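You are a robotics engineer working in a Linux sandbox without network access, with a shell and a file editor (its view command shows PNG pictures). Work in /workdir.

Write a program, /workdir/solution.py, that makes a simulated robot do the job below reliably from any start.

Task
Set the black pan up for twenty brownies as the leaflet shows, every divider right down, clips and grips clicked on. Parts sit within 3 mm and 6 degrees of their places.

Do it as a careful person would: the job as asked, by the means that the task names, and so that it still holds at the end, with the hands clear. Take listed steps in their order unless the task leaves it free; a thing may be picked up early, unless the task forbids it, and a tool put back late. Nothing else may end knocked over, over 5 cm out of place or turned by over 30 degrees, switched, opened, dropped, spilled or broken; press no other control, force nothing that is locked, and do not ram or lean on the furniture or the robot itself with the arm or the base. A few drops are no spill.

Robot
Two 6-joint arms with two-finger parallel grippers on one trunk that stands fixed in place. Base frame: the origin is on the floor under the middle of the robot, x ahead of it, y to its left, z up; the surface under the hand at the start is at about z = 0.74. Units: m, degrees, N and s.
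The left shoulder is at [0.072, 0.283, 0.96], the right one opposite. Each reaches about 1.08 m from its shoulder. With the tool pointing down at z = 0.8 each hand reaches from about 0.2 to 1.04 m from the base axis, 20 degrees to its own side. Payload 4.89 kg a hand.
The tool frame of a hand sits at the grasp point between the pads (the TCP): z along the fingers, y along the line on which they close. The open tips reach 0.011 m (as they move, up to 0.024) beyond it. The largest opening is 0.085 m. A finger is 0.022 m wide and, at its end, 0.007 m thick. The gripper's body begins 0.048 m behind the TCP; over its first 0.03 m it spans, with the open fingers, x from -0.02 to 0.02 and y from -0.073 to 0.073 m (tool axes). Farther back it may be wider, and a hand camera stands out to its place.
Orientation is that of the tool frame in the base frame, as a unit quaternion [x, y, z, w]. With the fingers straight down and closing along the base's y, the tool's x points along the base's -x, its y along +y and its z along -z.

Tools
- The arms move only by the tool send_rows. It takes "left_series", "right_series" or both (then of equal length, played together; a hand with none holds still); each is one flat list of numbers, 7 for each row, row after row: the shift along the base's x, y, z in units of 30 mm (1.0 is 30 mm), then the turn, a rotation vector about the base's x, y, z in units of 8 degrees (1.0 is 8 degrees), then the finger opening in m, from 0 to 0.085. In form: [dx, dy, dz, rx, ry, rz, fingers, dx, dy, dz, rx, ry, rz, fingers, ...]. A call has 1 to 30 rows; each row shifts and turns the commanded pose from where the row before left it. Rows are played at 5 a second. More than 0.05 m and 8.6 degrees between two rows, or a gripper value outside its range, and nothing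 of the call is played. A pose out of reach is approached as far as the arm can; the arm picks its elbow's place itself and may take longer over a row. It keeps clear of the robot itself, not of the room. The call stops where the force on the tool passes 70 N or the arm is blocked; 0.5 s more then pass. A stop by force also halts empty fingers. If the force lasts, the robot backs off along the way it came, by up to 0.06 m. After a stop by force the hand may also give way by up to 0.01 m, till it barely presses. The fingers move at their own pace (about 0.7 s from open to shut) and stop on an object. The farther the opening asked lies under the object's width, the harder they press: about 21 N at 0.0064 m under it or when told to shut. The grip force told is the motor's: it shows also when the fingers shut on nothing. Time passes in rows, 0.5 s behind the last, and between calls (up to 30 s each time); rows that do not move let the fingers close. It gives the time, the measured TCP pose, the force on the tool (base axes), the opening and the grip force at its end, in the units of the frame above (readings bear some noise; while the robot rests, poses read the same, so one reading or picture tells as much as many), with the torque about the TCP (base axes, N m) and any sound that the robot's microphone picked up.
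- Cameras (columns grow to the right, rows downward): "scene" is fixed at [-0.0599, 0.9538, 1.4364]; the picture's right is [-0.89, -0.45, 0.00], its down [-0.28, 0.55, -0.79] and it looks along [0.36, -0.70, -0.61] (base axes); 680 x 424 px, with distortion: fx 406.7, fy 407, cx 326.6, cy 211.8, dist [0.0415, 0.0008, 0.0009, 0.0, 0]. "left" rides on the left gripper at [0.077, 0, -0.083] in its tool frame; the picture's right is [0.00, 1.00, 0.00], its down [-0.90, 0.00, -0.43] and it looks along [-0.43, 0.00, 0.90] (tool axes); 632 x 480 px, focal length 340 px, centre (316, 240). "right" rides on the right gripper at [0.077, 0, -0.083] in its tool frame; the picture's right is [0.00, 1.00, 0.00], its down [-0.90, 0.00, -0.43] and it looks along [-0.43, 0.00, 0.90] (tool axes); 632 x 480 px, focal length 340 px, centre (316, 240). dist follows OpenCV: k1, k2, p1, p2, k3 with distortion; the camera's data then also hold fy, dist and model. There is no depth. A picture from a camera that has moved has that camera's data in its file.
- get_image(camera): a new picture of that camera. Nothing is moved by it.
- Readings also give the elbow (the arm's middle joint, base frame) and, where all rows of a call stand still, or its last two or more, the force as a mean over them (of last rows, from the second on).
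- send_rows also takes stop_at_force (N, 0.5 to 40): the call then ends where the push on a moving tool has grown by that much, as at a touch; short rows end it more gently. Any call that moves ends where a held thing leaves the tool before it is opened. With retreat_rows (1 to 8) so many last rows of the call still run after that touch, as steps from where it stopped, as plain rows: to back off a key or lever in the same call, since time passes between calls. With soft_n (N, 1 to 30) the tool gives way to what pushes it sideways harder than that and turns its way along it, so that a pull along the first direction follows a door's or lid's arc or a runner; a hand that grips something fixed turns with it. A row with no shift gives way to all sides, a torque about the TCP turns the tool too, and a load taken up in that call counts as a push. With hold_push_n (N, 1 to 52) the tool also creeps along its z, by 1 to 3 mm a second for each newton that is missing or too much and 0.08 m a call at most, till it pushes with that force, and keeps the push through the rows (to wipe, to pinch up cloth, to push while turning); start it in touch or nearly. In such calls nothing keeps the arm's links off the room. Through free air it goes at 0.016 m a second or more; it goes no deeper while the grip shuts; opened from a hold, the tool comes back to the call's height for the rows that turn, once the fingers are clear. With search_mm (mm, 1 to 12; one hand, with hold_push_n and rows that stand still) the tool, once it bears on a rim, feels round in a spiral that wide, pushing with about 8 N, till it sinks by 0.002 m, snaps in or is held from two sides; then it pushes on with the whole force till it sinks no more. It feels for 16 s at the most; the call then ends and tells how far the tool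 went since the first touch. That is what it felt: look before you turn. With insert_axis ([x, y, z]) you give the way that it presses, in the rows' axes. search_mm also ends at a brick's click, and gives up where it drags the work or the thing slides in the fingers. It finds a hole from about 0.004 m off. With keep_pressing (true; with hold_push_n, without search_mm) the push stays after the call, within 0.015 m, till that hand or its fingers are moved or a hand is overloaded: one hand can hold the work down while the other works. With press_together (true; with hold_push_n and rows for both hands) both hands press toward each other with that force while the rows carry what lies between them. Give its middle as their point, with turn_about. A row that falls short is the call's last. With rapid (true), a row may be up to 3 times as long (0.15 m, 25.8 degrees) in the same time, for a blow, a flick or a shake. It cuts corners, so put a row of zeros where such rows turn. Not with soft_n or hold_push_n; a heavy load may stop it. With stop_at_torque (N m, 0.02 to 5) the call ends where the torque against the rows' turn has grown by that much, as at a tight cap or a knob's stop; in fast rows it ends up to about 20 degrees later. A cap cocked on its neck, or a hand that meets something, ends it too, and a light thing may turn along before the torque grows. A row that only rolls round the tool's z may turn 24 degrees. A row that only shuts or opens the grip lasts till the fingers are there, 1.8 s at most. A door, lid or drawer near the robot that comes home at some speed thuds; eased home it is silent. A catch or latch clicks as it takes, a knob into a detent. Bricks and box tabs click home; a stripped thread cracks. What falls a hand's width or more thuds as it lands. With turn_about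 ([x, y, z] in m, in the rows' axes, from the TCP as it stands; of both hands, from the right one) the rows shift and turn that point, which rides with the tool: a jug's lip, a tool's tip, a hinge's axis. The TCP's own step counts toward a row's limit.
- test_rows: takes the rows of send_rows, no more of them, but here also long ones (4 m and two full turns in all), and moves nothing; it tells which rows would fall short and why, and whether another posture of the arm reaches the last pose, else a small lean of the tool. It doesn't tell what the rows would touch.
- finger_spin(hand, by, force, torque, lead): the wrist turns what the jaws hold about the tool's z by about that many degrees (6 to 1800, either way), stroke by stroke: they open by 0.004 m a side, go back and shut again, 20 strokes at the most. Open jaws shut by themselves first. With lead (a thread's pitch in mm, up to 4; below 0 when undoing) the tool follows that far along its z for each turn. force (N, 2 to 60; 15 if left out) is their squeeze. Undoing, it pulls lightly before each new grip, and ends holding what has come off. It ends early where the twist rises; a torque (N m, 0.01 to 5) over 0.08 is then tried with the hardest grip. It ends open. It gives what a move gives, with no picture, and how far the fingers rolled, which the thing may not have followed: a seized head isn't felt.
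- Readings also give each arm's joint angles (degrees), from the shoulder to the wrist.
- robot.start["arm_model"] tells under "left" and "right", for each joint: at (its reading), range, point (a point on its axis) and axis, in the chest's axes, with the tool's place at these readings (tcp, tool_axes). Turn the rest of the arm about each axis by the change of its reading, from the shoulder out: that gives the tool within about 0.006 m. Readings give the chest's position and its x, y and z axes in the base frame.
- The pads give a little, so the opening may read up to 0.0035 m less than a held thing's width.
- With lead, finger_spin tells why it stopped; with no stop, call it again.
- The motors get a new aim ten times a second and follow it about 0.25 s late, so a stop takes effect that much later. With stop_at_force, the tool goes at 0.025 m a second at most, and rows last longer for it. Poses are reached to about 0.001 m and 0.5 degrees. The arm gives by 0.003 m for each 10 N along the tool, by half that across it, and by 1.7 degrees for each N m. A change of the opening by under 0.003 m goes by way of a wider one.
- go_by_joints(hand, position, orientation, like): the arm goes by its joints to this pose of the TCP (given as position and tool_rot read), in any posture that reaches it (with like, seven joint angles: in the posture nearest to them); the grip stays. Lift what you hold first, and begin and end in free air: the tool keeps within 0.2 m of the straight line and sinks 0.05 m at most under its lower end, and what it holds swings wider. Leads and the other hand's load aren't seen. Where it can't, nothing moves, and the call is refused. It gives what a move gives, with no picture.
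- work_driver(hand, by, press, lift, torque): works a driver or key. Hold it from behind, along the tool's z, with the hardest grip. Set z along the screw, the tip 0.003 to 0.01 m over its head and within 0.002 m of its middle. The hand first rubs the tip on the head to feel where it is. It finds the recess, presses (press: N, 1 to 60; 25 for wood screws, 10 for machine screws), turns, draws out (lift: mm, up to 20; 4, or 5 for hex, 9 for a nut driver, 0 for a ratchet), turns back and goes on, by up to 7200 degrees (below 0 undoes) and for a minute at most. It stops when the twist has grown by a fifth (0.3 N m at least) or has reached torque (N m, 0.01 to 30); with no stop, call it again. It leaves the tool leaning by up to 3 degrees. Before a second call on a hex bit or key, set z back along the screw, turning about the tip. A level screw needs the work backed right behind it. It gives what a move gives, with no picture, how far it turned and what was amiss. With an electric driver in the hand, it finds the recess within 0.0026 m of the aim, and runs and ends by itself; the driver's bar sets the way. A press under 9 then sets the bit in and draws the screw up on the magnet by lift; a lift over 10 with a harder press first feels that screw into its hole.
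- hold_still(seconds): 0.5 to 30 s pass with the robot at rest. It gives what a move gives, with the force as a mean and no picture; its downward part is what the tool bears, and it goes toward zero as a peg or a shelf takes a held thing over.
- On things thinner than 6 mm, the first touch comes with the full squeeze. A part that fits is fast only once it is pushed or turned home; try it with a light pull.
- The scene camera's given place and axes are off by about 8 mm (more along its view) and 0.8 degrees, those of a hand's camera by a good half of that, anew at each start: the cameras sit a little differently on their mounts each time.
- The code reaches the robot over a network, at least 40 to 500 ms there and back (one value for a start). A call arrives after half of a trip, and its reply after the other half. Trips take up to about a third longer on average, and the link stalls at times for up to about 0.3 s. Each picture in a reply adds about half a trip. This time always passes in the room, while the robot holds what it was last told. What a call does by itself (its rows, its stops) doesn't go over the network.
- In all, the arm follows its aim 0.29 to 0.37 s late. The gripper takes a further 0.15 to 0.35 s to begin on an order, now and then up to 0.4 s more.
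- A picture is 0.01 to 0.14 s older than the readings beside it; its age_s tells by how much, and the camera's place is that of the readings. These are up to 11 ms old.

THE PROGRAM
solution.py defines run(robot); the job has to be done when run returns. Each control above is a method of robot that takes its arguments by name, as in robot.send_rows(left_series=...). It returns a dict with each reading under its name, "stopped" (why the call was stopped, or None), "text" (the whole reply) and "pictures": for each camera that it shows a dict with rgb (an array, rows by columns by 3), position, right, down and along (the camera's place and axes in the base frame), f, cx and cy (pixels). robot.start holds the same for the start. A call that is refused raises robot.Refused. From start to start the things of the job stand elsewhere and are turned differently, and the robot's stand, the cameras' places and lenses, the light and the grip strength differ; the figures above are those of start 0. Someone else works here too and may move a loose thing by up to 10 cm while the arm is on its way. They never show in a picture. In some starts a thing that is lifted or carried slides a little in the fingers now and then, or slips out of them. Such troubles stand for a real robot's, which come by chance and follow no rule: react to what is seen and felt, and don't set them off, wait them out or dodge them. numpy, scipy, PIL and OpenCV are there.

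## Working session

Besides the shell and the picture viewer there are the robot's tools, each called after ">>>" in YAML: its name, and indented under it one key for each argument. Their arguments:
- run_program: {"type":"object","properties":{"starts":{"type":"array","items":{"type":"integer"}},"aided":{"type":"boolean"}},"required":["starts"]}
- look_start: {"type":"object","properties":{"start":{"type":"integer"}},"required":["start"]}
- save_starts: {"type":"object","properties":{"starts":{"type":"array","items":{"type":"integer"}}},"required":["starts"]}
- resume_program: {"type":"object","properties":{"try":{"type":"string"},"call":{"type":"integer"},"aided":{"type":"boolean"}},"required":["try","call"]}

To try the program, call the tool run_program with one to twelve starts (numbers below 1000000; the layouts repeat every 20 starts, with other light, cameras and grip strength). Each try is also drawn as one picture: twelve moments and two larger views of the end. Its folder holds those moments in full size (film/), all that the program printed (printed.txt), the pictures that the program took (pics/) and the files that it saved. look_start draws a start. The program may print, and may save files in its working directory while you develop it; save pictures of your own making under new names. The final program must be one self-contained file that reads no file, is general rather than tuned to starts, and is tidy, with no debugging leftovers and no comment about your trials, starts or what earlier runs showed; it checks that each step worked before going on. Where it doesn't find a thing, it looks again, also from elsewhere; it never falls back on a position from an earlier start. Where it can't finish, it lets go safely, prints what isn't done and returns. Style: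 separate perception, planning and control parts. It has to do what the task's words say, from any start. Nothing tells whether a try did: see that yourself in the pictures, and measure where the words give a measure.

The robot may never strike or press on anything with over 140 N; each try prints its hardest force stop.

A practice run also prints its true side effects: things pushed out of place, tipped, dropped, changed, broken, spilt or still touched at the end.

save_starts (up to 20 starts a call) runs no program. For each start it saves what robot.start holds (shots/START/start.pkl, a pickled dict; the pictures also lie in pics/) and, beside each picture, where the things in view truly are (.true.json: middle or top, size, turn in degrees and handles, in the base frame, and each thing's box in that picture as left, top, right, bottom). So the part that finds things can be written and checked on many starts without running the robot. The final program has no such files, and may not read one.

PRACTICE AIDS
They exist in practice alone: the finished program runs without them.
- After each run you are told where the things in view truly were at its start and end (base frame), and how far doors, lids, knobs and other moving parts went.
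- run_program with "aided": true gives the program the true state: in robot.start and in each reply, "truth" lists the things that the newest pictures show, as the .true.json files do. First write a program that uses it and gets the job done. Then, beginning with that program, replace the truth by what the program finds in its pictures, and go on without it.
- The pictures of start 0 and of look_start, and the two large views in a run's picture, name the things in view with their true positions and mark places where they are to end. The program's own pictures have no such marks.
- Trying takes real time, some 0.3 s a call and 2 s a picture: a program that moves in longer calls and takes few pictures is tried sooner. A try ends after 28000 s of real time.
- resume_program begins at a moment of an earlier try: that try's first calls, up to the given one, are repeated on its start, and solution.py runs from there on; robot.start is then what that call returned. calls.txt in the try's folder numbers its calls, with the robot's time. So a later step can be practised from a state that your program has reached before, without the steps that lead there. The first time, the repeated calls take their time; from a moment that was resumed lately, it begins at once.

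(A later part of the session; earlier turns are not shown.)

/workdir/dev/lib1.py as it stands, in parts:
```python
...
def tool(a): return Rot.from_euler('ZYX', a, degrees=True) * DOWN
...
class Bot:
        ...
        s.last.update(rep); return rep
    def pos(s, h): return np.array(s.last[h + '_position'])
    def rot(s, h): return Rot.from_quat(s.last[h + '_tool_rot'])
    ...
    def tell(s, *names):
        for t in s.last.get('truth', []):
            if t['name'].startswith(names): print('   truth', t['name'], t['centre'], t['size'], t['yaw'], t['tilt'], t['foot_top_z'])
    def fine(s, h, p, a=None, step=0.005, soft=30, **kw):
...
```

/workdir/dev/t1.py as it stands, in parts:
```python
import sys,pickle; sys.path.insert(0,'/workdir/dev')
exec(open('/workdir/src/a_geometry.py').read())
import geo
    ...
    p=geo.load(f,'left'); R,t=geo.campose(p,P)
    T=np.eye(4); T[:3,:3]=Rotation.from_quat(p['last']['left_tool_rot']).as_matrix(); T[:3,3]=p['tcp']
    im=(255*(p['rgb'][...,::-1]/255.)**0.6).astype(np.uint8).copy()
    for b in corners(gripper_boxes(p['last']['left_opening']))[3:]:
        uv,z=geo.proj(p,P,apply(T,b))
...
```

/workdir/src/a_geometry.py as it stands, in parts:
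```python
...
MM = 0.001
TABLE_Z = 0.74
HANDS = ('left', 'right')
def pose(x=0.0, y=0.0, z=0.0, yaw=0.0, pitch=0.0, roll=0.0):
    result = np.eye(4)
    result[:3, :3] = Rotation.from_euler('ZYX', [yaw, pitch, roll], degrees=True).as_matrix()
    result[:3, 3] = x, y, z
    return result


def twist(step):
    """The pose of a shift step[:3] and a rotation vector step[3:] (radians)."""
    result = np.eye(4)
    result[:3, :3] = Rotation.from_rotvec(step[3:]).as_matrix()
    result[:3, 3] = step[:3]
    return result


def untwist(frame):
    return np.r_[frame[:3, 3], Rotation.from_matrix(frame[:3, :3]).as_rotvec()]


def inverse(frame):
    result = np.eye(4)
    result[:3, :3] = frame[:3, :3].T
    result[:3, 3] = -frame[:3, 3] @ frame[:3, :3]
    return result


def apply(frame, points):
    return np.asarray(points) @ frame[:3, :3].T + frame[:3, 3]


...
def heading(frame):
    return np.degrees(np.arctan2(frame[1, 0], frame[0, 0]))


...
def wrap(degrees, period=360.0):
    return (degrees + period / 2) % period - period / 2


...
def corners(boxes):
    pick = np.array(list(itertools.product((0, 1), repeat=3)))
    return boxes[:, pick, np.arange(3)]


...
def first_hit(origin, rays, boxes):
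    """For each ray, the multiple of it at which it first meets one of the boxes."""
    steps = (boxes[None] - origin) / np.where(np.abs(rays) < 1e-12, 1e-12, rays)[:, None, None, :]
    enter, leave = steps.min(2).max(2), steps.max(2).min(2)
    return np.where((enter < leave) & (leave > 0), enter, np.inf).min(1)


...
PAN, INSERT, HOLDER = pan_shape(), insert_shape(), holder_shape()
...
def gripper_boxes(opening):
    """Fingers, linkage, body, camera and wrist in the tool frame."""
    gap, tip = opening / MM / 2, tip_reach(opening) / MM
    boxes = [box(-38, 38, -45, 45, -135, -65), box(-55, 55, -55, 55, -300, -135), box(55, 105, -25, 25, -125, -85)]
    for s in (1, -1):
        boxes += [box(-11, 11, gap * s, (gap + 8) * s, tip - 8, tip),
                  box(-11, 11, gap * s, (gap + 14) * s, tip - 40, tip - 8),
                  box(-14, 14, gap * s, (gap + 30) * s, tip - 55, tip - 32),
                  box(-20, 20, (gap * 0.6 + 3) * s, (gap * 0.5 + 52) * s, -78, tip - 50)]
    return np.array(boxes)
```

View /workdir/dev/v.png

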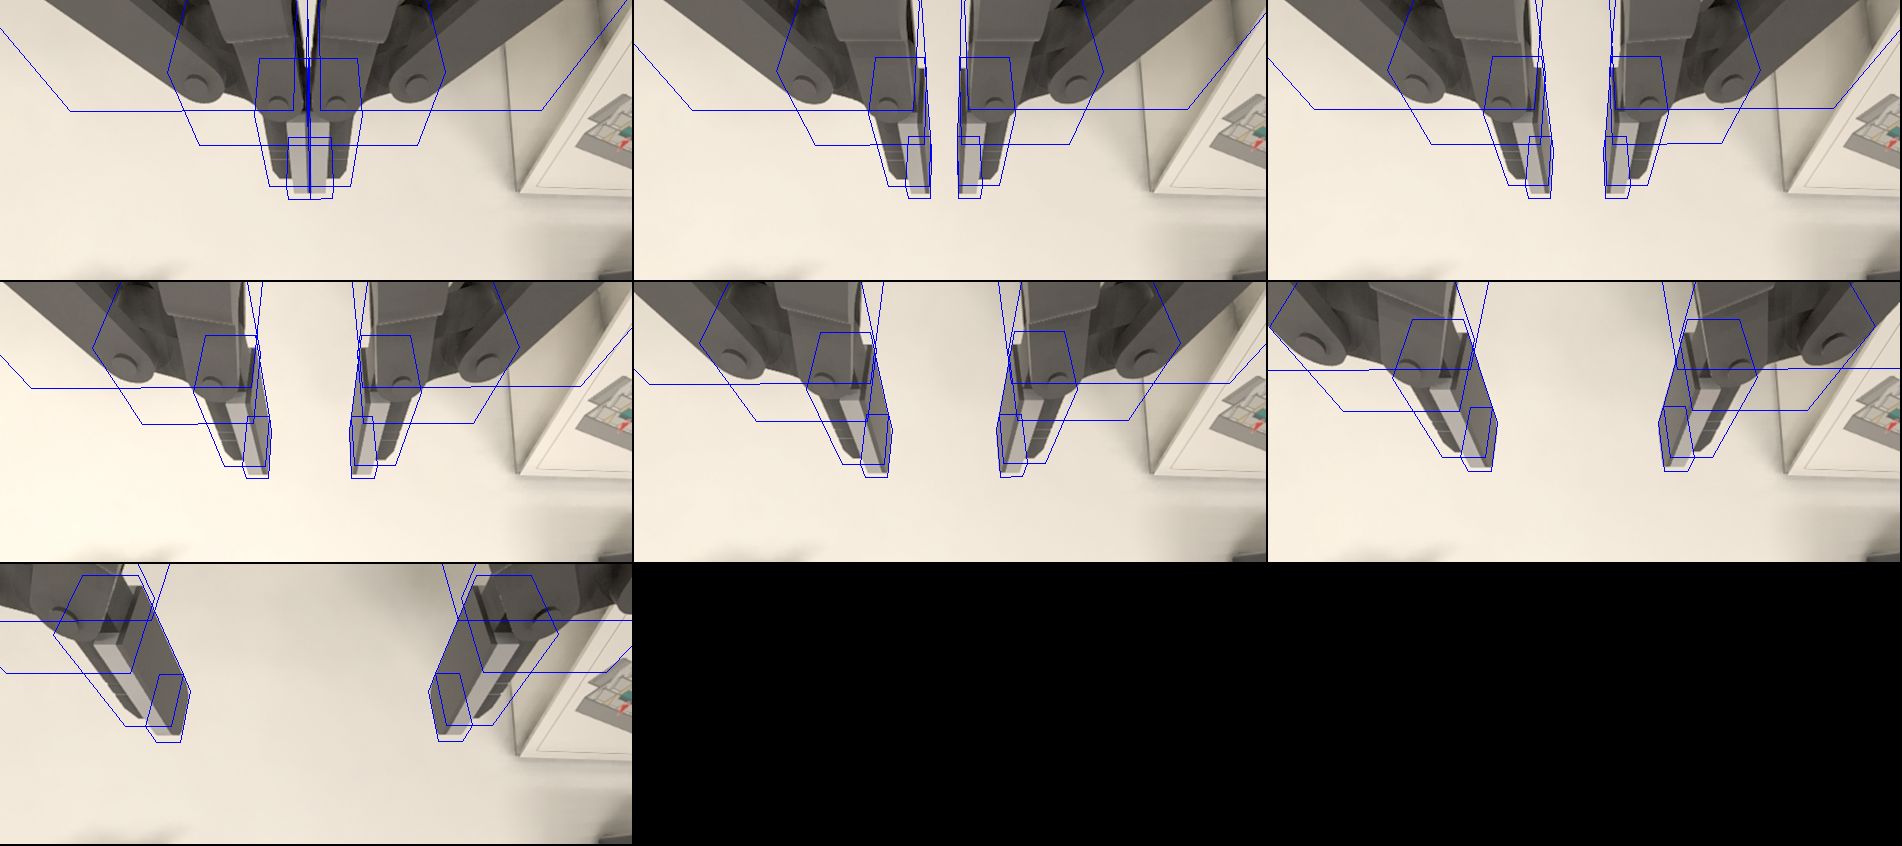

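```bash
cd /workdir; sed -i 's/box(-14, 14, gap \* s, (gap + 30) \* s, tip - 55, tip - 32)/box(-14, 14, gap * s, (gap + 30) * s, tip - 58, tip - 37)/; s/-78, tip - 50)\]/-78, tip - 56)]/' src/a_geometry.py
cat > src/b_perception.py <<'EOF'


# ======================================================================================
# Perception
# ======================================================================================

CAMERA_TILT = 25.5
CAMERA_IN_TOOL = pose(0.077, 0, -0.083, pitch=-CAMERA_TILT) @ pose(yaw=90)
ORIENTATIONS = 8


def freedom(x, y, z, roll, pitch, yaw):
    """How far a pose may be off along (mm) and about (degrees) its own axes."""
    return np.r_[np.array([x, y, z]) * MM, np.radians([roll, pitch, yaw])]


STANDING = freedom(20, 20, 0.01, 0.005, 0.005, 20)
ANY_WAY = freedom(20, 20, 20, 20, 20, 20)
MOUNT_PLAY = freedom(4, 4, 4, 0.5, 0.5, 0.5)


class Camera:
    """What is learnt about one hand's camera: its seat on the mount and its colour of the table."""

    def __init__(self):
        self.mount = np.eye(4)
        self.white = None


class View:
    """One picture of a hand's camera, with the pose of the tool that took it."""

    def __init__(self, camera, picture, tcp, opening, other_hand):
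        self.camera = camera
        self.focal = np.array([picture['f'], picture.get('fy', picture['f'])])
        self.centre = np.array([picture['cx'], picture['cy']]) - 0.5
        rgb = np.asarray(picture['rgb'], np.float32)
        if picture.get('dist') is not None:
            matrix = np.array([[self.focal[0], 0, self.centre[0]], [0, self.focal[1], self.centre[1]], [0, 0, 1]])
            rgb = cv2.undistort(rgb, matrix, np.array(picture['dist'], float))
        axes = Rotation.from_matrix(np.array([picture['right'], picture['down'], picture['along']]).T)
        self.tool = pose(*tcp)
        self.tool[:3, :3] = axes.as_matrix() @ CAMERA_IN_TOOL[:3, :3].T
        self.size = np.array(rgb.shape[1::-1])
        self.blind = self._mask([(self.tool, gripper_boxes(opening)[3:]), other_hand])
        if camera.white is None:
            pixels = rgb[~self.blind]
            low, high = np.percentile(pixels.sum(1), (50, 85))
            camera.white = np.median(pixels[(pixels.sum(1) >= low) & (pixels.sum(1) <= high)], axis=0)
        self.rgb = cv2.GaussianBlur(rgb, (0, 0), 0.5) / camera.white
        self._signals, self._responses = {}, {}

    @property
    def eye(self):
        return self.tool @ CAMERA_IN_TOOL @ self.camera.mount

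    def project(self, points):
        local = apply(inverse(self.eye), points)
        return local[..., :2] / np.maximum(local[..., 2:], 1e-3) * self.focal + self.centre, local[..., 2]

    def rays(self, pixels):
        return np.c_[(pixels - self.centre) / self.focal, np.ones(len(pixels))] @ self.eye[:3, :3].T

    def shows(self, pixels, depths, border=4):
        inside = (depths > 0.02) & (pixels > border).all(-1) & (pixels < self.size - 1 - border).all(-1)
        return inside & ~self.at(self.blind, pixels)

    def at(self, image, pixels, *layer):
        index = np.clip(pixels + 0.5, 0, self.size - 1).astype(np.int32)
        return image[(*layer, index[..., 1], index[..., 0])]

    def _mask(self, bodies, margin=4):
        mask = np.zeros(self.size[::-1], np.uint8)
        for frame, boxes in bodies:
            for points in corners(boxes):
                pixels, depths = self.project(apply(frame, points))
                if (depths > 0.005).sum() >= 3:
                    cv2.fillConvexPoly(mask, cv2.convexHull(pixels[depths > 0.005].astype(np.int32)), 1)
        return cv2.dilate(mask, np.ones((2 * margin + 1,) * 2, np.uint8)) > 0

    def signal(self, colour):
        """An image that is high on things of this colour. Steel mirrors, so it has none of its own."""
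        if colour not in self._signals:
            r, g, b = np.moveaxis(self.rgb, 2, 0)
            excess = {'teal': (g, r), 'red': (r, g), 'brass': (g, b), 'wood': (r, b)}
            if colour in excess:
                more, less = excess[colour]
                image = np.clip((more - less) / (more + less + 0.1) / 0.3, 0, 1)[..., None]
            else:
                image = 1 - self.rgb.mean(2, keepdims=True) if colour == 'black' else self.rgb
            self._signals[colour] = np.ascontiguousarray(image, np.float32)
        return self._signals[colour]

    def likeness(self, colour):
        """From 0 to 1, how much each pixel looks like the colour."""
        key = 'like ' + colour
        if key not in self._signals:
            r, g, b = np.moveaxis(cv2.GaussianBlur(self.rgb, (0, 0), 1.0), 2, 0)
            light = (r + g + b) / 3
            grey = np.maximum(np.abs(r - b), np.abs(r - g)) / (light + 0.15) < 0.25
            self._signals[key] = {
                'black': grey & (light < 0.45),
                'steel': grey & (light > 0.22),
                'teal': (g > 1.25 * r + 0.02) & (b > 1.15 * r),
                'red': (r > 1.6 * g + 0.03) & (b > 0.55 * g),
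                'brass': (g > 1.5 * b + 0.02) & (r > g) & (r < 1.6 * g),
                'wood': (r > 1.35 * b + 0.02) & (r < 1.75 * g),
            }[colour].astype(np.float32)
        return self._signals[key]

    def response(self, colour, reach):
        """For each orientation, how strongly an edge of it shows within `reach` pixels."""
        if (colour, reach) not in self._responses:
            image = cv2.GaussianBlur(self.signal(colour), (0, 0), 0.8).reshape(*self.size[::-1], -1)
            gy, gx = np.gradient(image, axis=(0, 1))
            best = (gx ** 2 + gy ** 2).argmax(2)[..., None]
            gx, gy = (np.take_along_axis(g, best, 2)[..., 0] for g in (gx, gy))
            strength = np.clip(np.hypot(gx, gy) / (0.03 if colour == 'steel' else 0.08), 0, 1) * ~self.blind
            direction = np.arctan2(gy, gx)
            disc = cv2.getStructuringElement(cv2.MORPH_ELLIPSE, (2 * reach - 1,) * 2)
            layers = [strength * np.cos(direction - k * np.pi / ORIENTATIONS) ** 16 for k in range(ORIENTATIONS)]
            self._responses[colour, reach] = np.array(
                [cv2.GaussianBlur(cv2.dilate(layer.astype(np.float32), disc), (0, 0), reach / 2) for layer in layers])
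        return self._responses[colour, reach]


def contour(view, shape, frame, others):
    """The points of the shape's edges at which, in this view, it ends against something else.

    Gives the points (shape's frame), their pixels, and the normals that point off the shape.
    """
    points = apply(frame, shape.points)
    pixels, depths = view.project(points)
    along = view.project(points + shape.directions @ frame[:3, :3].T * MM)[0] - pixels
    length = np.linalg.norm(along, axis=1)
    keep = view.shows(pixels, depths) & (length * depths > 0.3 * MM * view.focal[0])
    index, pixels, depths = np.flatnonzero(keep), pixels[keep], depths[keep]
    normals = along[keep][:, ::-1] * [-1, 1] / length[keep, None]

    def depth(boxes, where, offset):
        return first_hit(apply(inverse(where), view.eye[:3, 3]), view.rays(pixels + offset * normals) @ where[:3, :3], boxes)

    plus, minus = depth(shape.boxes, frame, 0.1), depth(shape.boxes, frame, -0.1)
    normals = np.where((plus > minus)[:, None], normals, -normals)
    keep = (np.abs(np.minimum(plus, minus) - depths) < 2 * MM) & np.isinf(np.maximum(plus, minus))
    index, pixels, depths, normals = index[keep], pixels[keep], depths[keep], normals[keep]
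    keep = np.isinf(depth(shape.boxes, frame, 2.0))
    for other, where in others:
        keep &= np.minimum(depth(other.boxes, where, 1.5), depth(other.boxes, where, -1.5)) > depths - 1.5 * MM
    return shape.points[index[keep]], pixels[keep], normals[keep]


def edge_offsets(view, colour, pixels, normals, reach):
    """How far along each normal the picture's edge lies (NaN for none); near and strong edges win."""
    step = 0.25
    offsets = np.arange(-reach - 1.25, reach + 1.3, step)
    sideways = normals[:, ::-1] * [-1, 1]
    profile = 0
    for shift in (-1.5, 0, 1.5):
        grid = (pixels[:, None] + offsets[:, None] * normals[:, None] + shift * sideways[:, None]).astype(np.float32)
        values = cv2.remap(view.signal(colour), grid[..., 0], grid[..., 1], cv2.INTER_CUBIC, borderMode=cv2.BORDER_REPLICATE)
        profile = profile + values.reshape(len(pixels), len(offsets), -1) / 3
    drop = profile[:, :-6] - profile[:, 6:]
    slope = np.sqrt((drop ** 2).mean(2)) if colour == 'steel' else np.maximum(drop[..., 0], 0)
    offsets = offsets[4:-4]
    before, here, after = slope[:, :-2], slope[:, 1:-1], slope[:, 2:]
    peak = (here >= before) & (here > after) & (here > (0.025 if colour == 'steel' else 0.06))
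    merit = np.where(peak, np.sqrt(here) * np.exp(-(offsets / reach) ** 2), 0)
    rows, best = np.arange(len(pixels)), merit.argmax(1)
    a, b, c = before[rows, best], here[rows, best], after[rows, best]
    return np.where(merit[rows, best] > 0, offsets[best] + step / 2 * (a - c) / np.minimum(a - 2 * b + c, -1e-9), np.nan)


class Fit:
    """A fitted pose, the share of the expected edge points that show, their number, and its uncertainty."""

    def __init__(self, frame, support, count, spread):
        self.pose, self.support, self.count, self.spread = frame, support, count, spread

    def holds(self, support=0.6, count=30):
        return self.support >= support and self.count >= count


def fit(views, shape, frame, play=STANDING, others=(), reaches=(8, 5, 3, 2, 2), calibrate=False):
    """Moves the shape till its contour lies on the pictures' edges.

    With `calibrate` the cameras' mounts are fitted along with it.
    """
    cameras = list({id(view.camera): view.camera for view in views}.values()) if calibrate else []
    prior = 1 / np.concatenate([play, [0.4]] + [MOUNT_PLAY] * len(cameras)) ** 2
    guess, swell, support, count, information = frame, 0.0, 0.0, 0, np.diag(prior)
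    for reach in reaches:
        matches, count = [], 0
        for view in views:
            points, pixels, normals = contour(view, shape, frame, others)
            if len(points):
                offsets = edge_offsets(view, shape.colour, pixels + swell * normals, normals, reach) + swell
                found = np.isfinite(offsets)
                matches.append((view, points[found], (pixels + offsets[:, None] * normals)[found], normals[found]))
                count += len(points)
        if sum(len(match[1]) for match in matches) < 6:
            return Fit(guess, 0.0, count, play)
        for _ in range(4):
            rows, misses = [], []
            for view, points, targets, normals in matches:
                local = apply(inverse(view.eye) @ frame, points)
                pull = normals * view.focal / local[:, 2:]
                pull = np.c_[pull, -(pull * local[:, :2]).sum(1) / local[:, 2]]
                on_shape = pull @ view.eye[:3, :3].T @ frame[:3, :3]
                on_mount = -np.c_[pull, np.cross(local, pull)]
                rows.append(np.hstack([on_shape, np.cross(points, on_shape), np.ones((len(points), 1))]
                                      + [on_mount * (camera is view.camera) for camera in cameras]))
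                misses.append(((targets - view.project(apply(frame, points))[0]) * normals).sum(1) - swell)
            rows, misses = np.vstack(rows), np.concatenate(misses)
            weights = 0.5 / (1 + (misses / max(0.5, reach / 4)) ** 2)
            state = np.concatenate([untwist(inverse(guess) @ frame), [swell]] + [untwist(c.mount) for c in cameras])
            information = rows.T @ (rows * weights[:, None]) + np.diag(prior)
            step = np.linalg.solve(information, rows.T @ (weights * misses) - prior * state)
            frame, swell = frame @ twist(step[:6]), float(np.clip(swell + step[6], -1.2, 1.2))
            for camera, change in zip(cameras, step[7:].reshape(-1, 6)):
                camera.mount = camera.mount @ twist(change)
        support = (np.abs(misses) < 1.2).sum() / count
    return Fit(frame, support, count, np.sqrt(np.diag(np.linalg.inv(information))[:6]))


def rate(views, shape, frames, reach):
    """For many poses at once, how well the shape's outline and colour show there (0 to 1)."""
    (points, directions), scores = shape.outline, []
    count = len(points)
    model = np.vstack([points, points + directions * 5 * MM, shape.patches]).astype(np.float32)
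    for chunk in np.array_split(frames, 1 + len(frames) // 3000):
        edge_sum = edge_seen = patch_sum = patch_seen = 0
        for view in views:
            relative = (inverse(view.eye) @ chunk).astype(np.float32)
            local = model @ relative[:, :3, :3].transpose(0, 2, 1) + relative[:, None, :3, 3]
            pixels = local[..., :2] / np.maximum(local[..., 2:], 1e-3) * view.focal.astype(np.float32)
            pixels += view.centre.astype(np.float32)
            along = pixels[:, count:2 * count] - pixels[:, :count]
            layer = np.round(np.arctan2(along[..., 0], -along[..., 1]) * ORIENTATIONS / np.pi).astype(int) % ORIENTATIONS
            seen = view.shows(pixels[:, :count], local[:, :count, 2])
            edge_sum += (view.at(view.response(shape.colour, reach), pixels[:, :count], layer) * seen).sum(1)
            edge_seen += seen.sum(1)
            seen = view.shows(pixels[:, 2 * count:], local[:, 2 * count:, 2])
            patch_sum += (view.at(view.likeness(shape.colour), pixels[:, 2 * count:]) * seen).sum(1)
            patch_seen += seen.sum(1)
        scores.append(edge_sum / np.maximum(edge_seen + 4, 0.7 * count) * (patch_sum + 0.2) / (patch_seen + 0.5))
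    return np.concatenate(scores)


def distinct(frames, scores, shape, number, apart):
    """The best-rated poses that differ from each other; half a turn makes no difference."""
    extent = np.diag(shape.high - shape.low) / 2
    chosen = []
    for index in np.argsort(-scores)[:3000]:
        middle, axes = apply(frames[index], shape.middle), extent @ frames[index][:3, :3].T
        if all(np.linalg.norm(middle - m) + np.minimum(np.linalg.norm(axes - a, axis=1), np.linalg.norm(axes + a, axis=1)).max()
               > apart for _, m, a in chosen):
            chosen.append((index, middle, axes))
            if len(chosen) == number:
                break
    return frames[[index for index, _, _ in chosen]]


def climb(views, shape, frame, play, random):
    """Improves a pose by trying ever smaller changes. Gives the pose and its rating."""
    free = (play > freedom(1, 1, 1, 1, 1, 1)) * np.r_[[1.0] * 3, np.minimum(1 / (shape.high - shape.low).max() * 2, [40] * 3)]
    for reach, size in ((6, 6 * MM), (6, 4 * MM), (4, 3 * MM), (2, 2 * MM), (2, 1 * MM)):
        steps = random.normal(size=(40 * np.count_nonzero(free), 6)) * free * size
        steps[0] = 0
        changes = np.tile(np.eye(4), (len(steps), 1, 1))
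        changes[:, :3, :3], changes[:, :3, 3] = Rotation.from_rotvec(steps[:, 3:]).as_matrix(), steps[:, :3]
        scores = rate(views, shape, frame @ changes, reach)
        frame = frame @ changes[scores.argmax()]
    return frame, scores.max()


def search(views, shape, frames, play=STANDING, others=(), number=8):
    """Looks for the shape at and near these poses. Gives (rating, fit) pairs, the best first."""
    if not len(frames):
        return []
    random, found = np.random.default_rng(0), []
    for frame in distinct(frames, rate(views, shape, frames, 6), shape, number, 0.02):
        frame, _ = climb(views, shape, frame, play, random)
        result = fit(views, shape, frame, play, others, reaches=(4, 3, 2, 2))
        found.append((rate(views, shape, result.pose[None], 2)[0], result))
    return sorted(found, key=lambda pair: -pair[0] * pair[1].support)


def standing_poses(views, shape, centre, radius, turn=180):
    """Upright poses on the table round a place, wherever the views show some of the shape's colour."""
    size = (shape.high - shape.low).max()
    step = np.clip(size / 20, 5 * MM, 12 * MM)
    line = np.arange(-radius, radius + step / 2, step)
    places = np.stack(np.meshgrid(line + centre[0], line + centre[1], [TABLE_Z]), -1).reshape(-1, 3)
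    likely = np.zeros(len(places), bool)
    for view in views:
        pixels, depths = view.project(places + [0, 0, shape.patches[:, 2].mean()])
        near = cv2.dilate(view.likeness(shape.colour), np.ones((5, 5), np.uint8))
        likely |= view.shows(pixels, depths) & (view.at(near, pixels) > 0) | (size > 0.1) & view.at(view.blind, pixels)
    turns = np.array([pose(yaw=yaw) for yaw in np.arange(0, turn, np.degrees(2 * step / size))])
    frames = np.tile(turns, (likely.sum(), 1, 1))
    frames[:, :3, 3] = np.repeat(places[likely], len(turns), axis=0)
    return frames
EOF
cat > dev/off.py <<'EOF'
import pickle,glob,time,sys
for f in ('a_geometry','b_perception'): exec(open('/workdir/src/%s.py'%f).read())
np.set_printoptions(precision=2,suppress=True,linewidth=200)
def lastpose(L,h):
    T=pose(*L[h+'_position']); T[:3,:3]=Rotation.from_quat(L[h+'_tool_rot']).as_matrix(); return T
class Run:
    def __init__(s,d):
        s.d=d; s.cams={h:Camera() for h in HANDS}
        s.get('surveyL'); s.get('surveyR')
    def files(s,pat): return sorted(glob.glob(s.d+'/*_'+pat+'.pkl'))
    def load(s,f):
        p=pickle.load(open(f,'rb')); h=p['hand']; o=HANDS[1-HANDS.index(h)]; L=p['last']
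        v=View(s.cams[h],p,L[h+'_position'],L[h+'_opening'],(lastpose(L,o),gripper_boxes(L[o+'_opening'])))
        v.truth=p['truth']; v.name=f.split('start')[-1][:-4]; v.L=L; v.raw=p['rgb']; v.hand=h; return v
    def get(s,pat): return [s.load(f) for f in s.files(pat)]
def true(v,name): return [t for t in v.truth if name in t['name']]
def tpose(t): return pose(t['centre'][0],t['centre'][1],t['foot_top_z'][0],t['yaw']+(90 if 'grip' in t['name'] and t['size'][0]<0.05 else 0))
def err(T,t):
    G=tpose(t); return np.r_[(T[:3,3]-G[:3,3])*1000,wrap(heading(T)-heading(G),180)]
def draw(v,items,z=1,gam=0.8,others=()):
    im=cv2.resize((255*(v.raw[...,::-1]/255.)**gam).astype(np.uint8),None,fx=z,fy=z,interpolation=cv2.INTER_CUBIC)
    for shape,T in items:
        _,px,n=contour(v,shape,T,others)
        for q in px: cv2.circle(im,tuple(((q+0.5)*z*16-8).astype(int)),10,(255,0,255),-1,cv2.LINE_AA,4)
    im=im[::-1,::-1].copy(); cv2.putText(im,v.name,(200,14),0,0.5,(255,0,0),1); return im
def sheet(ims,cols,name='/workdir/dev/v.png'):
    H=max(i.shape[0] for i in ims); W=max(i.shape[1] for i in ims)
    ims=[cv2.copyMakeBorder(i,0,H-i.shape[0]+2,0,W-i.shape[1]+2,0) for i in ims]
    while len(ims)%cols: ims.append(ims[0]*0)
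    cv2.imwrite(name,np.vstack([np.hstack(ims[i:i+cols]) for i in range(0,len(ims),cols)]))
RUNS=sorted(glob.glob('/workdir/runs/01[12]_start*'),key=lambda s:int(s.split('start')[1]))
EOF
cat > dev/t2.py <<'EOF'
exec(open('/workdir/dev/off.py').read())
out={}
for d in RUNS:
    r=Run(d); V=r.get('survey?'); t0=time.time()
    F=search(V,PAN,standing_poses(V,PAN,(0.5,0.13),0.25),number=4); t1=time.time()
    t=true(V[1],'pan')[0]; T=F[0][1].pose
    print(d[-7:],'search',[(round(float(a),2),round(float(f.support),2)) for a,f in F],err(T,t),'%.1fs'%(t1-t0))
    for h in ('l','r'):
        C=r.get('cal%s?'%h); f=fit(C,PAN,T,reaches=(14,10,6,4,3,2,2),calibrate=True)
        m=untwist(C[0].camera.mount)
        print('    ',h,err(f.pose,t),'sup %.2f'%f.support,f.count,m[:3]*1000,np.degrees(m[3:]),'per view',np.array([np.r_[untwist(inverse(f.pose)@fit([v],PAN,f.pose,reaches=(2,2)).pose)[[0,1]]*1000] for v in C]).ravel(),'%.1fs'%(time.time()-t1))
    out[d]=({h:r.cams[h].mount for h in HANDS},f.pose)
pickle.dump(out,open('/workdir/dev/cal.pkl','wb'))
EOF
python3 dev/t2.py
```

```text
_start1 search [(0.68, 0.62), (0.68, 0.61), (0.68, 0.61), (0.68, 0.61)] [ 0.4   6.02  0.   -0.25] 7.7s
     l [ 0.37 -0.44 -0.   -0.07] sup 0.98 1044 [ 1.41 -0.82  4.46] [-0.01  0.07 -0.02] per view [-0.02 -0.01  0.04 -0.01  0.08  0.01 -0.16 -0.04] 1.8s
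     r [ 0.23 -0.37  0.   -0.1 ] sup 0.99 1039 [ 1.35 -0.01 10.02] [-0.01  0.02 -0.02] per view [ 0.01  0.06  0.1  -0.11 -0.01  0.08 -0.12 -0.09] 3.8s
_start2 search [(0.55, 0.59), (0.55, 0.59), (0.55, 0.59), (0.55, 0.59)] [-5.87 -3.95  0.    0.11] 7.8s
     l [-0.12  0.08 -0.   -0.27] sup 0.98 1049 [ 0.39 -4.99 -0.25] [ 0.13 -0.82 -0.15] per view [-0.04  0.02  0.1  -0.    0.04  0.02 -0.12 -0.06] 2.0s
     r [-0.23  0.2  -0.   -0.12] sup 0.99 1046 [3.37 4.02 2.76] [-0.08  0.21  0.25] per view [ 0.01  0.02  0.06 -0.04  0.06  0.03 -0.21 -0.05] 3.7s
_start3 search [(0.67, 0.54), (0.67, 0.54), (0.67, 0.54), (0.67, 0.54)] [-0.39  4.61 -0.   -1.74] 6.9s
     l [ 0.24  0.3  -0.   -0.21] sup 0.97 1045 [-1.87 -3.03  0.25] [-0.21  0.08 -0.05] per view [-0.01  0.02  0.1  -0.04  0.02  0.01 -0.16 -0.05] 1.8s
     r [ 0.21  0.31 -0.   -0.26] sup 0.97 1046 [-1.38  3.35  1.52] [-0.11 -0.15 -0.1 ] per view [-0.1  -0.01  0.13  0.15  0.02  0.    0.   -0.12] 3.5s
_start4 search [(0.72, 0.82), (0.73, 0.78), (0.73, 0.77), (0.73, 0.77)] [ 5.59  4.27  0.   -0.66] 6.7s
     l [ 0.05  0.08 -0.   -0.09] sup 0.97 1059 [ 2.04 -1.9  -9.76] [ 0.2   0.31 -0.18] per view [-0.03  0.04  0.13 -0.07  0.07  0.09 -0.4  -0.17] 1.9s
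     r [-0.03  0.03  0.   -0.33] sup 0.98 1043 [-4.34 -0.81  1.65] [ 0.25 -0.01 -0.45] per view [-0.    0.09  0.2  -0.15 -0.02  0.16 -0.48 -0.2 ] 4.0s
_start5 search [(0.52, 0.58), (0.53, 0.58), (0.54, 0.55), (0.54, 0.55)] [-4.31 -3.65  0.   -0.28] 7.2s
     l [ 0.49  0.37  0.   -0.03] sup 0.95 1054 [6.68 2.73 0.48] [-0.05 -0.21 -0.21] per view [ 0.11  0.11  0.12 -0.22 -0.07  0.17 -0.16 -0.15] 1.6s
     r [ 0.53  0.29 -0.   -0.07] sup 0.91 1056 [ 0.97  4.82 -7.11] [-0.31  0.53 -0.01] per view [-0.07  0.12  0.14  0.04 -0.02  0.08  0.01 -0.23] 3.2s
_start6 search [(0.71, 0.6), (0.71, 0.6), (0.71, 0.6), (0.71, 0.6)] [-1.12 -1.1  -0.   -0.37] 6.1s
     l [ 0.05  0.03 -0.    0.1 ] sup 0.98 1054 [-0.29 -1.98 -7.24] [-0.18 -0.27 -0.12] per view [-0.02 -0.04 -0.06  0.06  0.15 -0.02 -0.16  0.02] 1.6s
     r [ 0.07 -0.04 -0.    0.2 ] sup 0.99 1047 [-2.32  0.6   0.28] [-0.28  0.41 -0.3 ] per view [-0.02  0.02  0.03  0.02  0.01  0.12 -0.01 -0.15] 3.2s
_start7 search [(0.78, 0.85), (0.77, 0.84), (0.77, 0.84), (0.77, 0.84)] [-0.9  -1.55  0.   -0.48] 6.1s
     l [ 0.33  0.35  0.   -0.25] sup 0.99 1048 [ 0.74 -5.14  2.15] [-0.2  -0.07 -0.3 ] per view [-0.05  0.01  0.08  0.06  0.05  0.07 -0.07 -0.13] 1.7s
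     r [ 0.3   0.4   0.   -0.28] sup 1.00 1042 [ 1.5 -0.   9.3] [-0.53  0.43 -0.33] per view [-0.02  0.02  0.03  0.02  0.07  0.13 -0.14 -0.18] 3.3s
_start8 search [(0.66, 0.63), (0.66, 0.62), (0.66, 0.62), (0.66, 0.6)] [-0.92  2.02  0.   -0.51] 7.1s
     l [ 0.23  0.47 -0.   -0.22] sup 0.97 1047 [ 0.19 -0.07  2.33] [ 0.03 -0.3  -0.26] per view [-0.22 -0.06  0.21  0.33  0.09 -0.12 -0.08 -0.04] 1.7s
     r [ 0.05  0.56 -0.   -0.01] sup 0.98 1047 [ 1.02 -0.91  3.89] [-0.5  -0.43 -0.11] per view [-0.09  0.    0.16  0.11  0.05 -0.03 -0.07 -0.06] 3.4s
_start9 search [(0.7, 0.68), (0.7, 0.67), (0.7, 0.67), (0.7, 0.66)] [ 5.49 -1.2   0.   -0.47] 6.5s
     l [-0.12 -0.12 -0.   -0.25] sup 0.98 1045 [-0.31 -5.41  2.9 ] [ 0.16  0.32 -0.09] per view [-0.18  0.    0.13  0.04  0.12  0.04 -0.31 -0.1 ] 1.6s
     r [-0.11 -0.08 -0.   -0.42] sup 0.99 1043 [-2.31 -5.36  0.78] [-0.01  0.44  0.06] per view [-0.18  0.01  0.02  0.09  0.05  0.06 -0.04 -0.1 ] 3.3s
start10 search [(0.63, 0.59), (0.63, 0.59), (0.63, 0.59), (0.63, 0.59)] [ 3.34  1.06 -0.   -0.35] 6.5s
     l [-0.05 -0.27 -0.   -0.46] sup 0.96 1050 [-0.51 -1.74 -3.99] [ 0.08 -0.04 -0.04] per view [-0.14 -0.08  0.04  0.24  0.1  -0.06 -0.04 -0.06] 1.8s
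     r [-0.03 -0.17 -0.   -0.23] sup 0.95 1047 [-1.68 -6.11 -6.75] [-0.08  0.01 -0.28] per view [-0.06  0.01  0.11  0.05 -0.01  0.07 -0.01 -0.16] 3.5s
start11 search [(0.67, 0.66), (0.67, 0.65), (0.67, 0.65), (0.66, 0.65)] [ 2.82 -6.18 -0.   -0.16] 6.6s
     l [ 0.06 -0.48 -0.   -0.11] sup 0.96 1045 [-2.76 -4.04 -0.47] [-0.19 -0.24 -0.04] per view [-0.08 -0.01  0.11  0.13  0.14  0.03 -0.19 -0.14] 1.6s
     r [-0.14 -0.36 -0.   -0.26] sup 0.96 1050 [ 1.26 -4.49 -7.44] [-0.1   0.    0.13] per view [-0.02 -0.    0.02 -0.05  0.1   0.   -0.19 -0.02] 3.3s
start12 search [(0.59, 0.57), (0.6, 0.57), (0.6, 0.57), (0.59, 0.57)] [-6.99 -7.19  0.   -0.59] 6.3s
     l [-0.21 -0.05 -0.   -0.15] sup 0.99 1043 [0.58 0.01 5.04] [ 0.1   0.44 -0.05] per view [-0.14 -0.04  0.09  0.16  0.08 -0.03 -0.01 -0.07] 1.8s
     r [-0.24  0.09 -0.   -0.31] sup 0.98 1052 [ 2.11  2.24 -7.58] [-0.32 -0.11 -0.14] per view [-0.06  0.    0.11  0.06  0.07 -0.02 -0.16 -0.06] 3.5s
start13 search [(0.64, 0.73), (0.64, 0.73), (0.64, 0.73), (0.64, 0.73)] [-4.47  0.55 -0.    0.17] 6.8s
     l [ 0.11 -0.39 -0.    0.37] sup 0.99 1043 [ 2.35 -1.64  3.77] [ 0.35 -0.55 -0.18] per view [-0.06 -0.04 -0.    0.1   0.11 -0.05 -0.12  0.01] 1.8s
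     r [ 0.07 -0.45 -0.    0.17] sup 0.99 1054 [-0.41  2.18 -5.34] [-0.22 -0.02  0.01] per view [ 0.03 -0.03 -0.12  0.03  0.14 -0.01 -0.05  0.02] 3.6s
start14 search [(0.75, 0.78), (0.75, 0.78), (0.75, 0.78), (0.75, 0.78)] [-0.76  5.07  0.    0.46] 6.9s
     l [-0.28  0.31  0.    0.11] sup 0.97 1049 [-3.26  1.67 -0.58] [ 0.09 -0.11 -0.27] per view [-0.08 -0.08  0.01  0.14 -0.01 -0.05  0.14 -0.01] 1.7s
     r [-0.2   0.18  0.    0.43] sup 0.98 1045 [-3.68  0.87  1.98] [ 0.12  0.03 -0.  ] per view [-0.    0.01  0.03 -0.01 -0.02  0.03  0.02 -0.04] 3.1s
```

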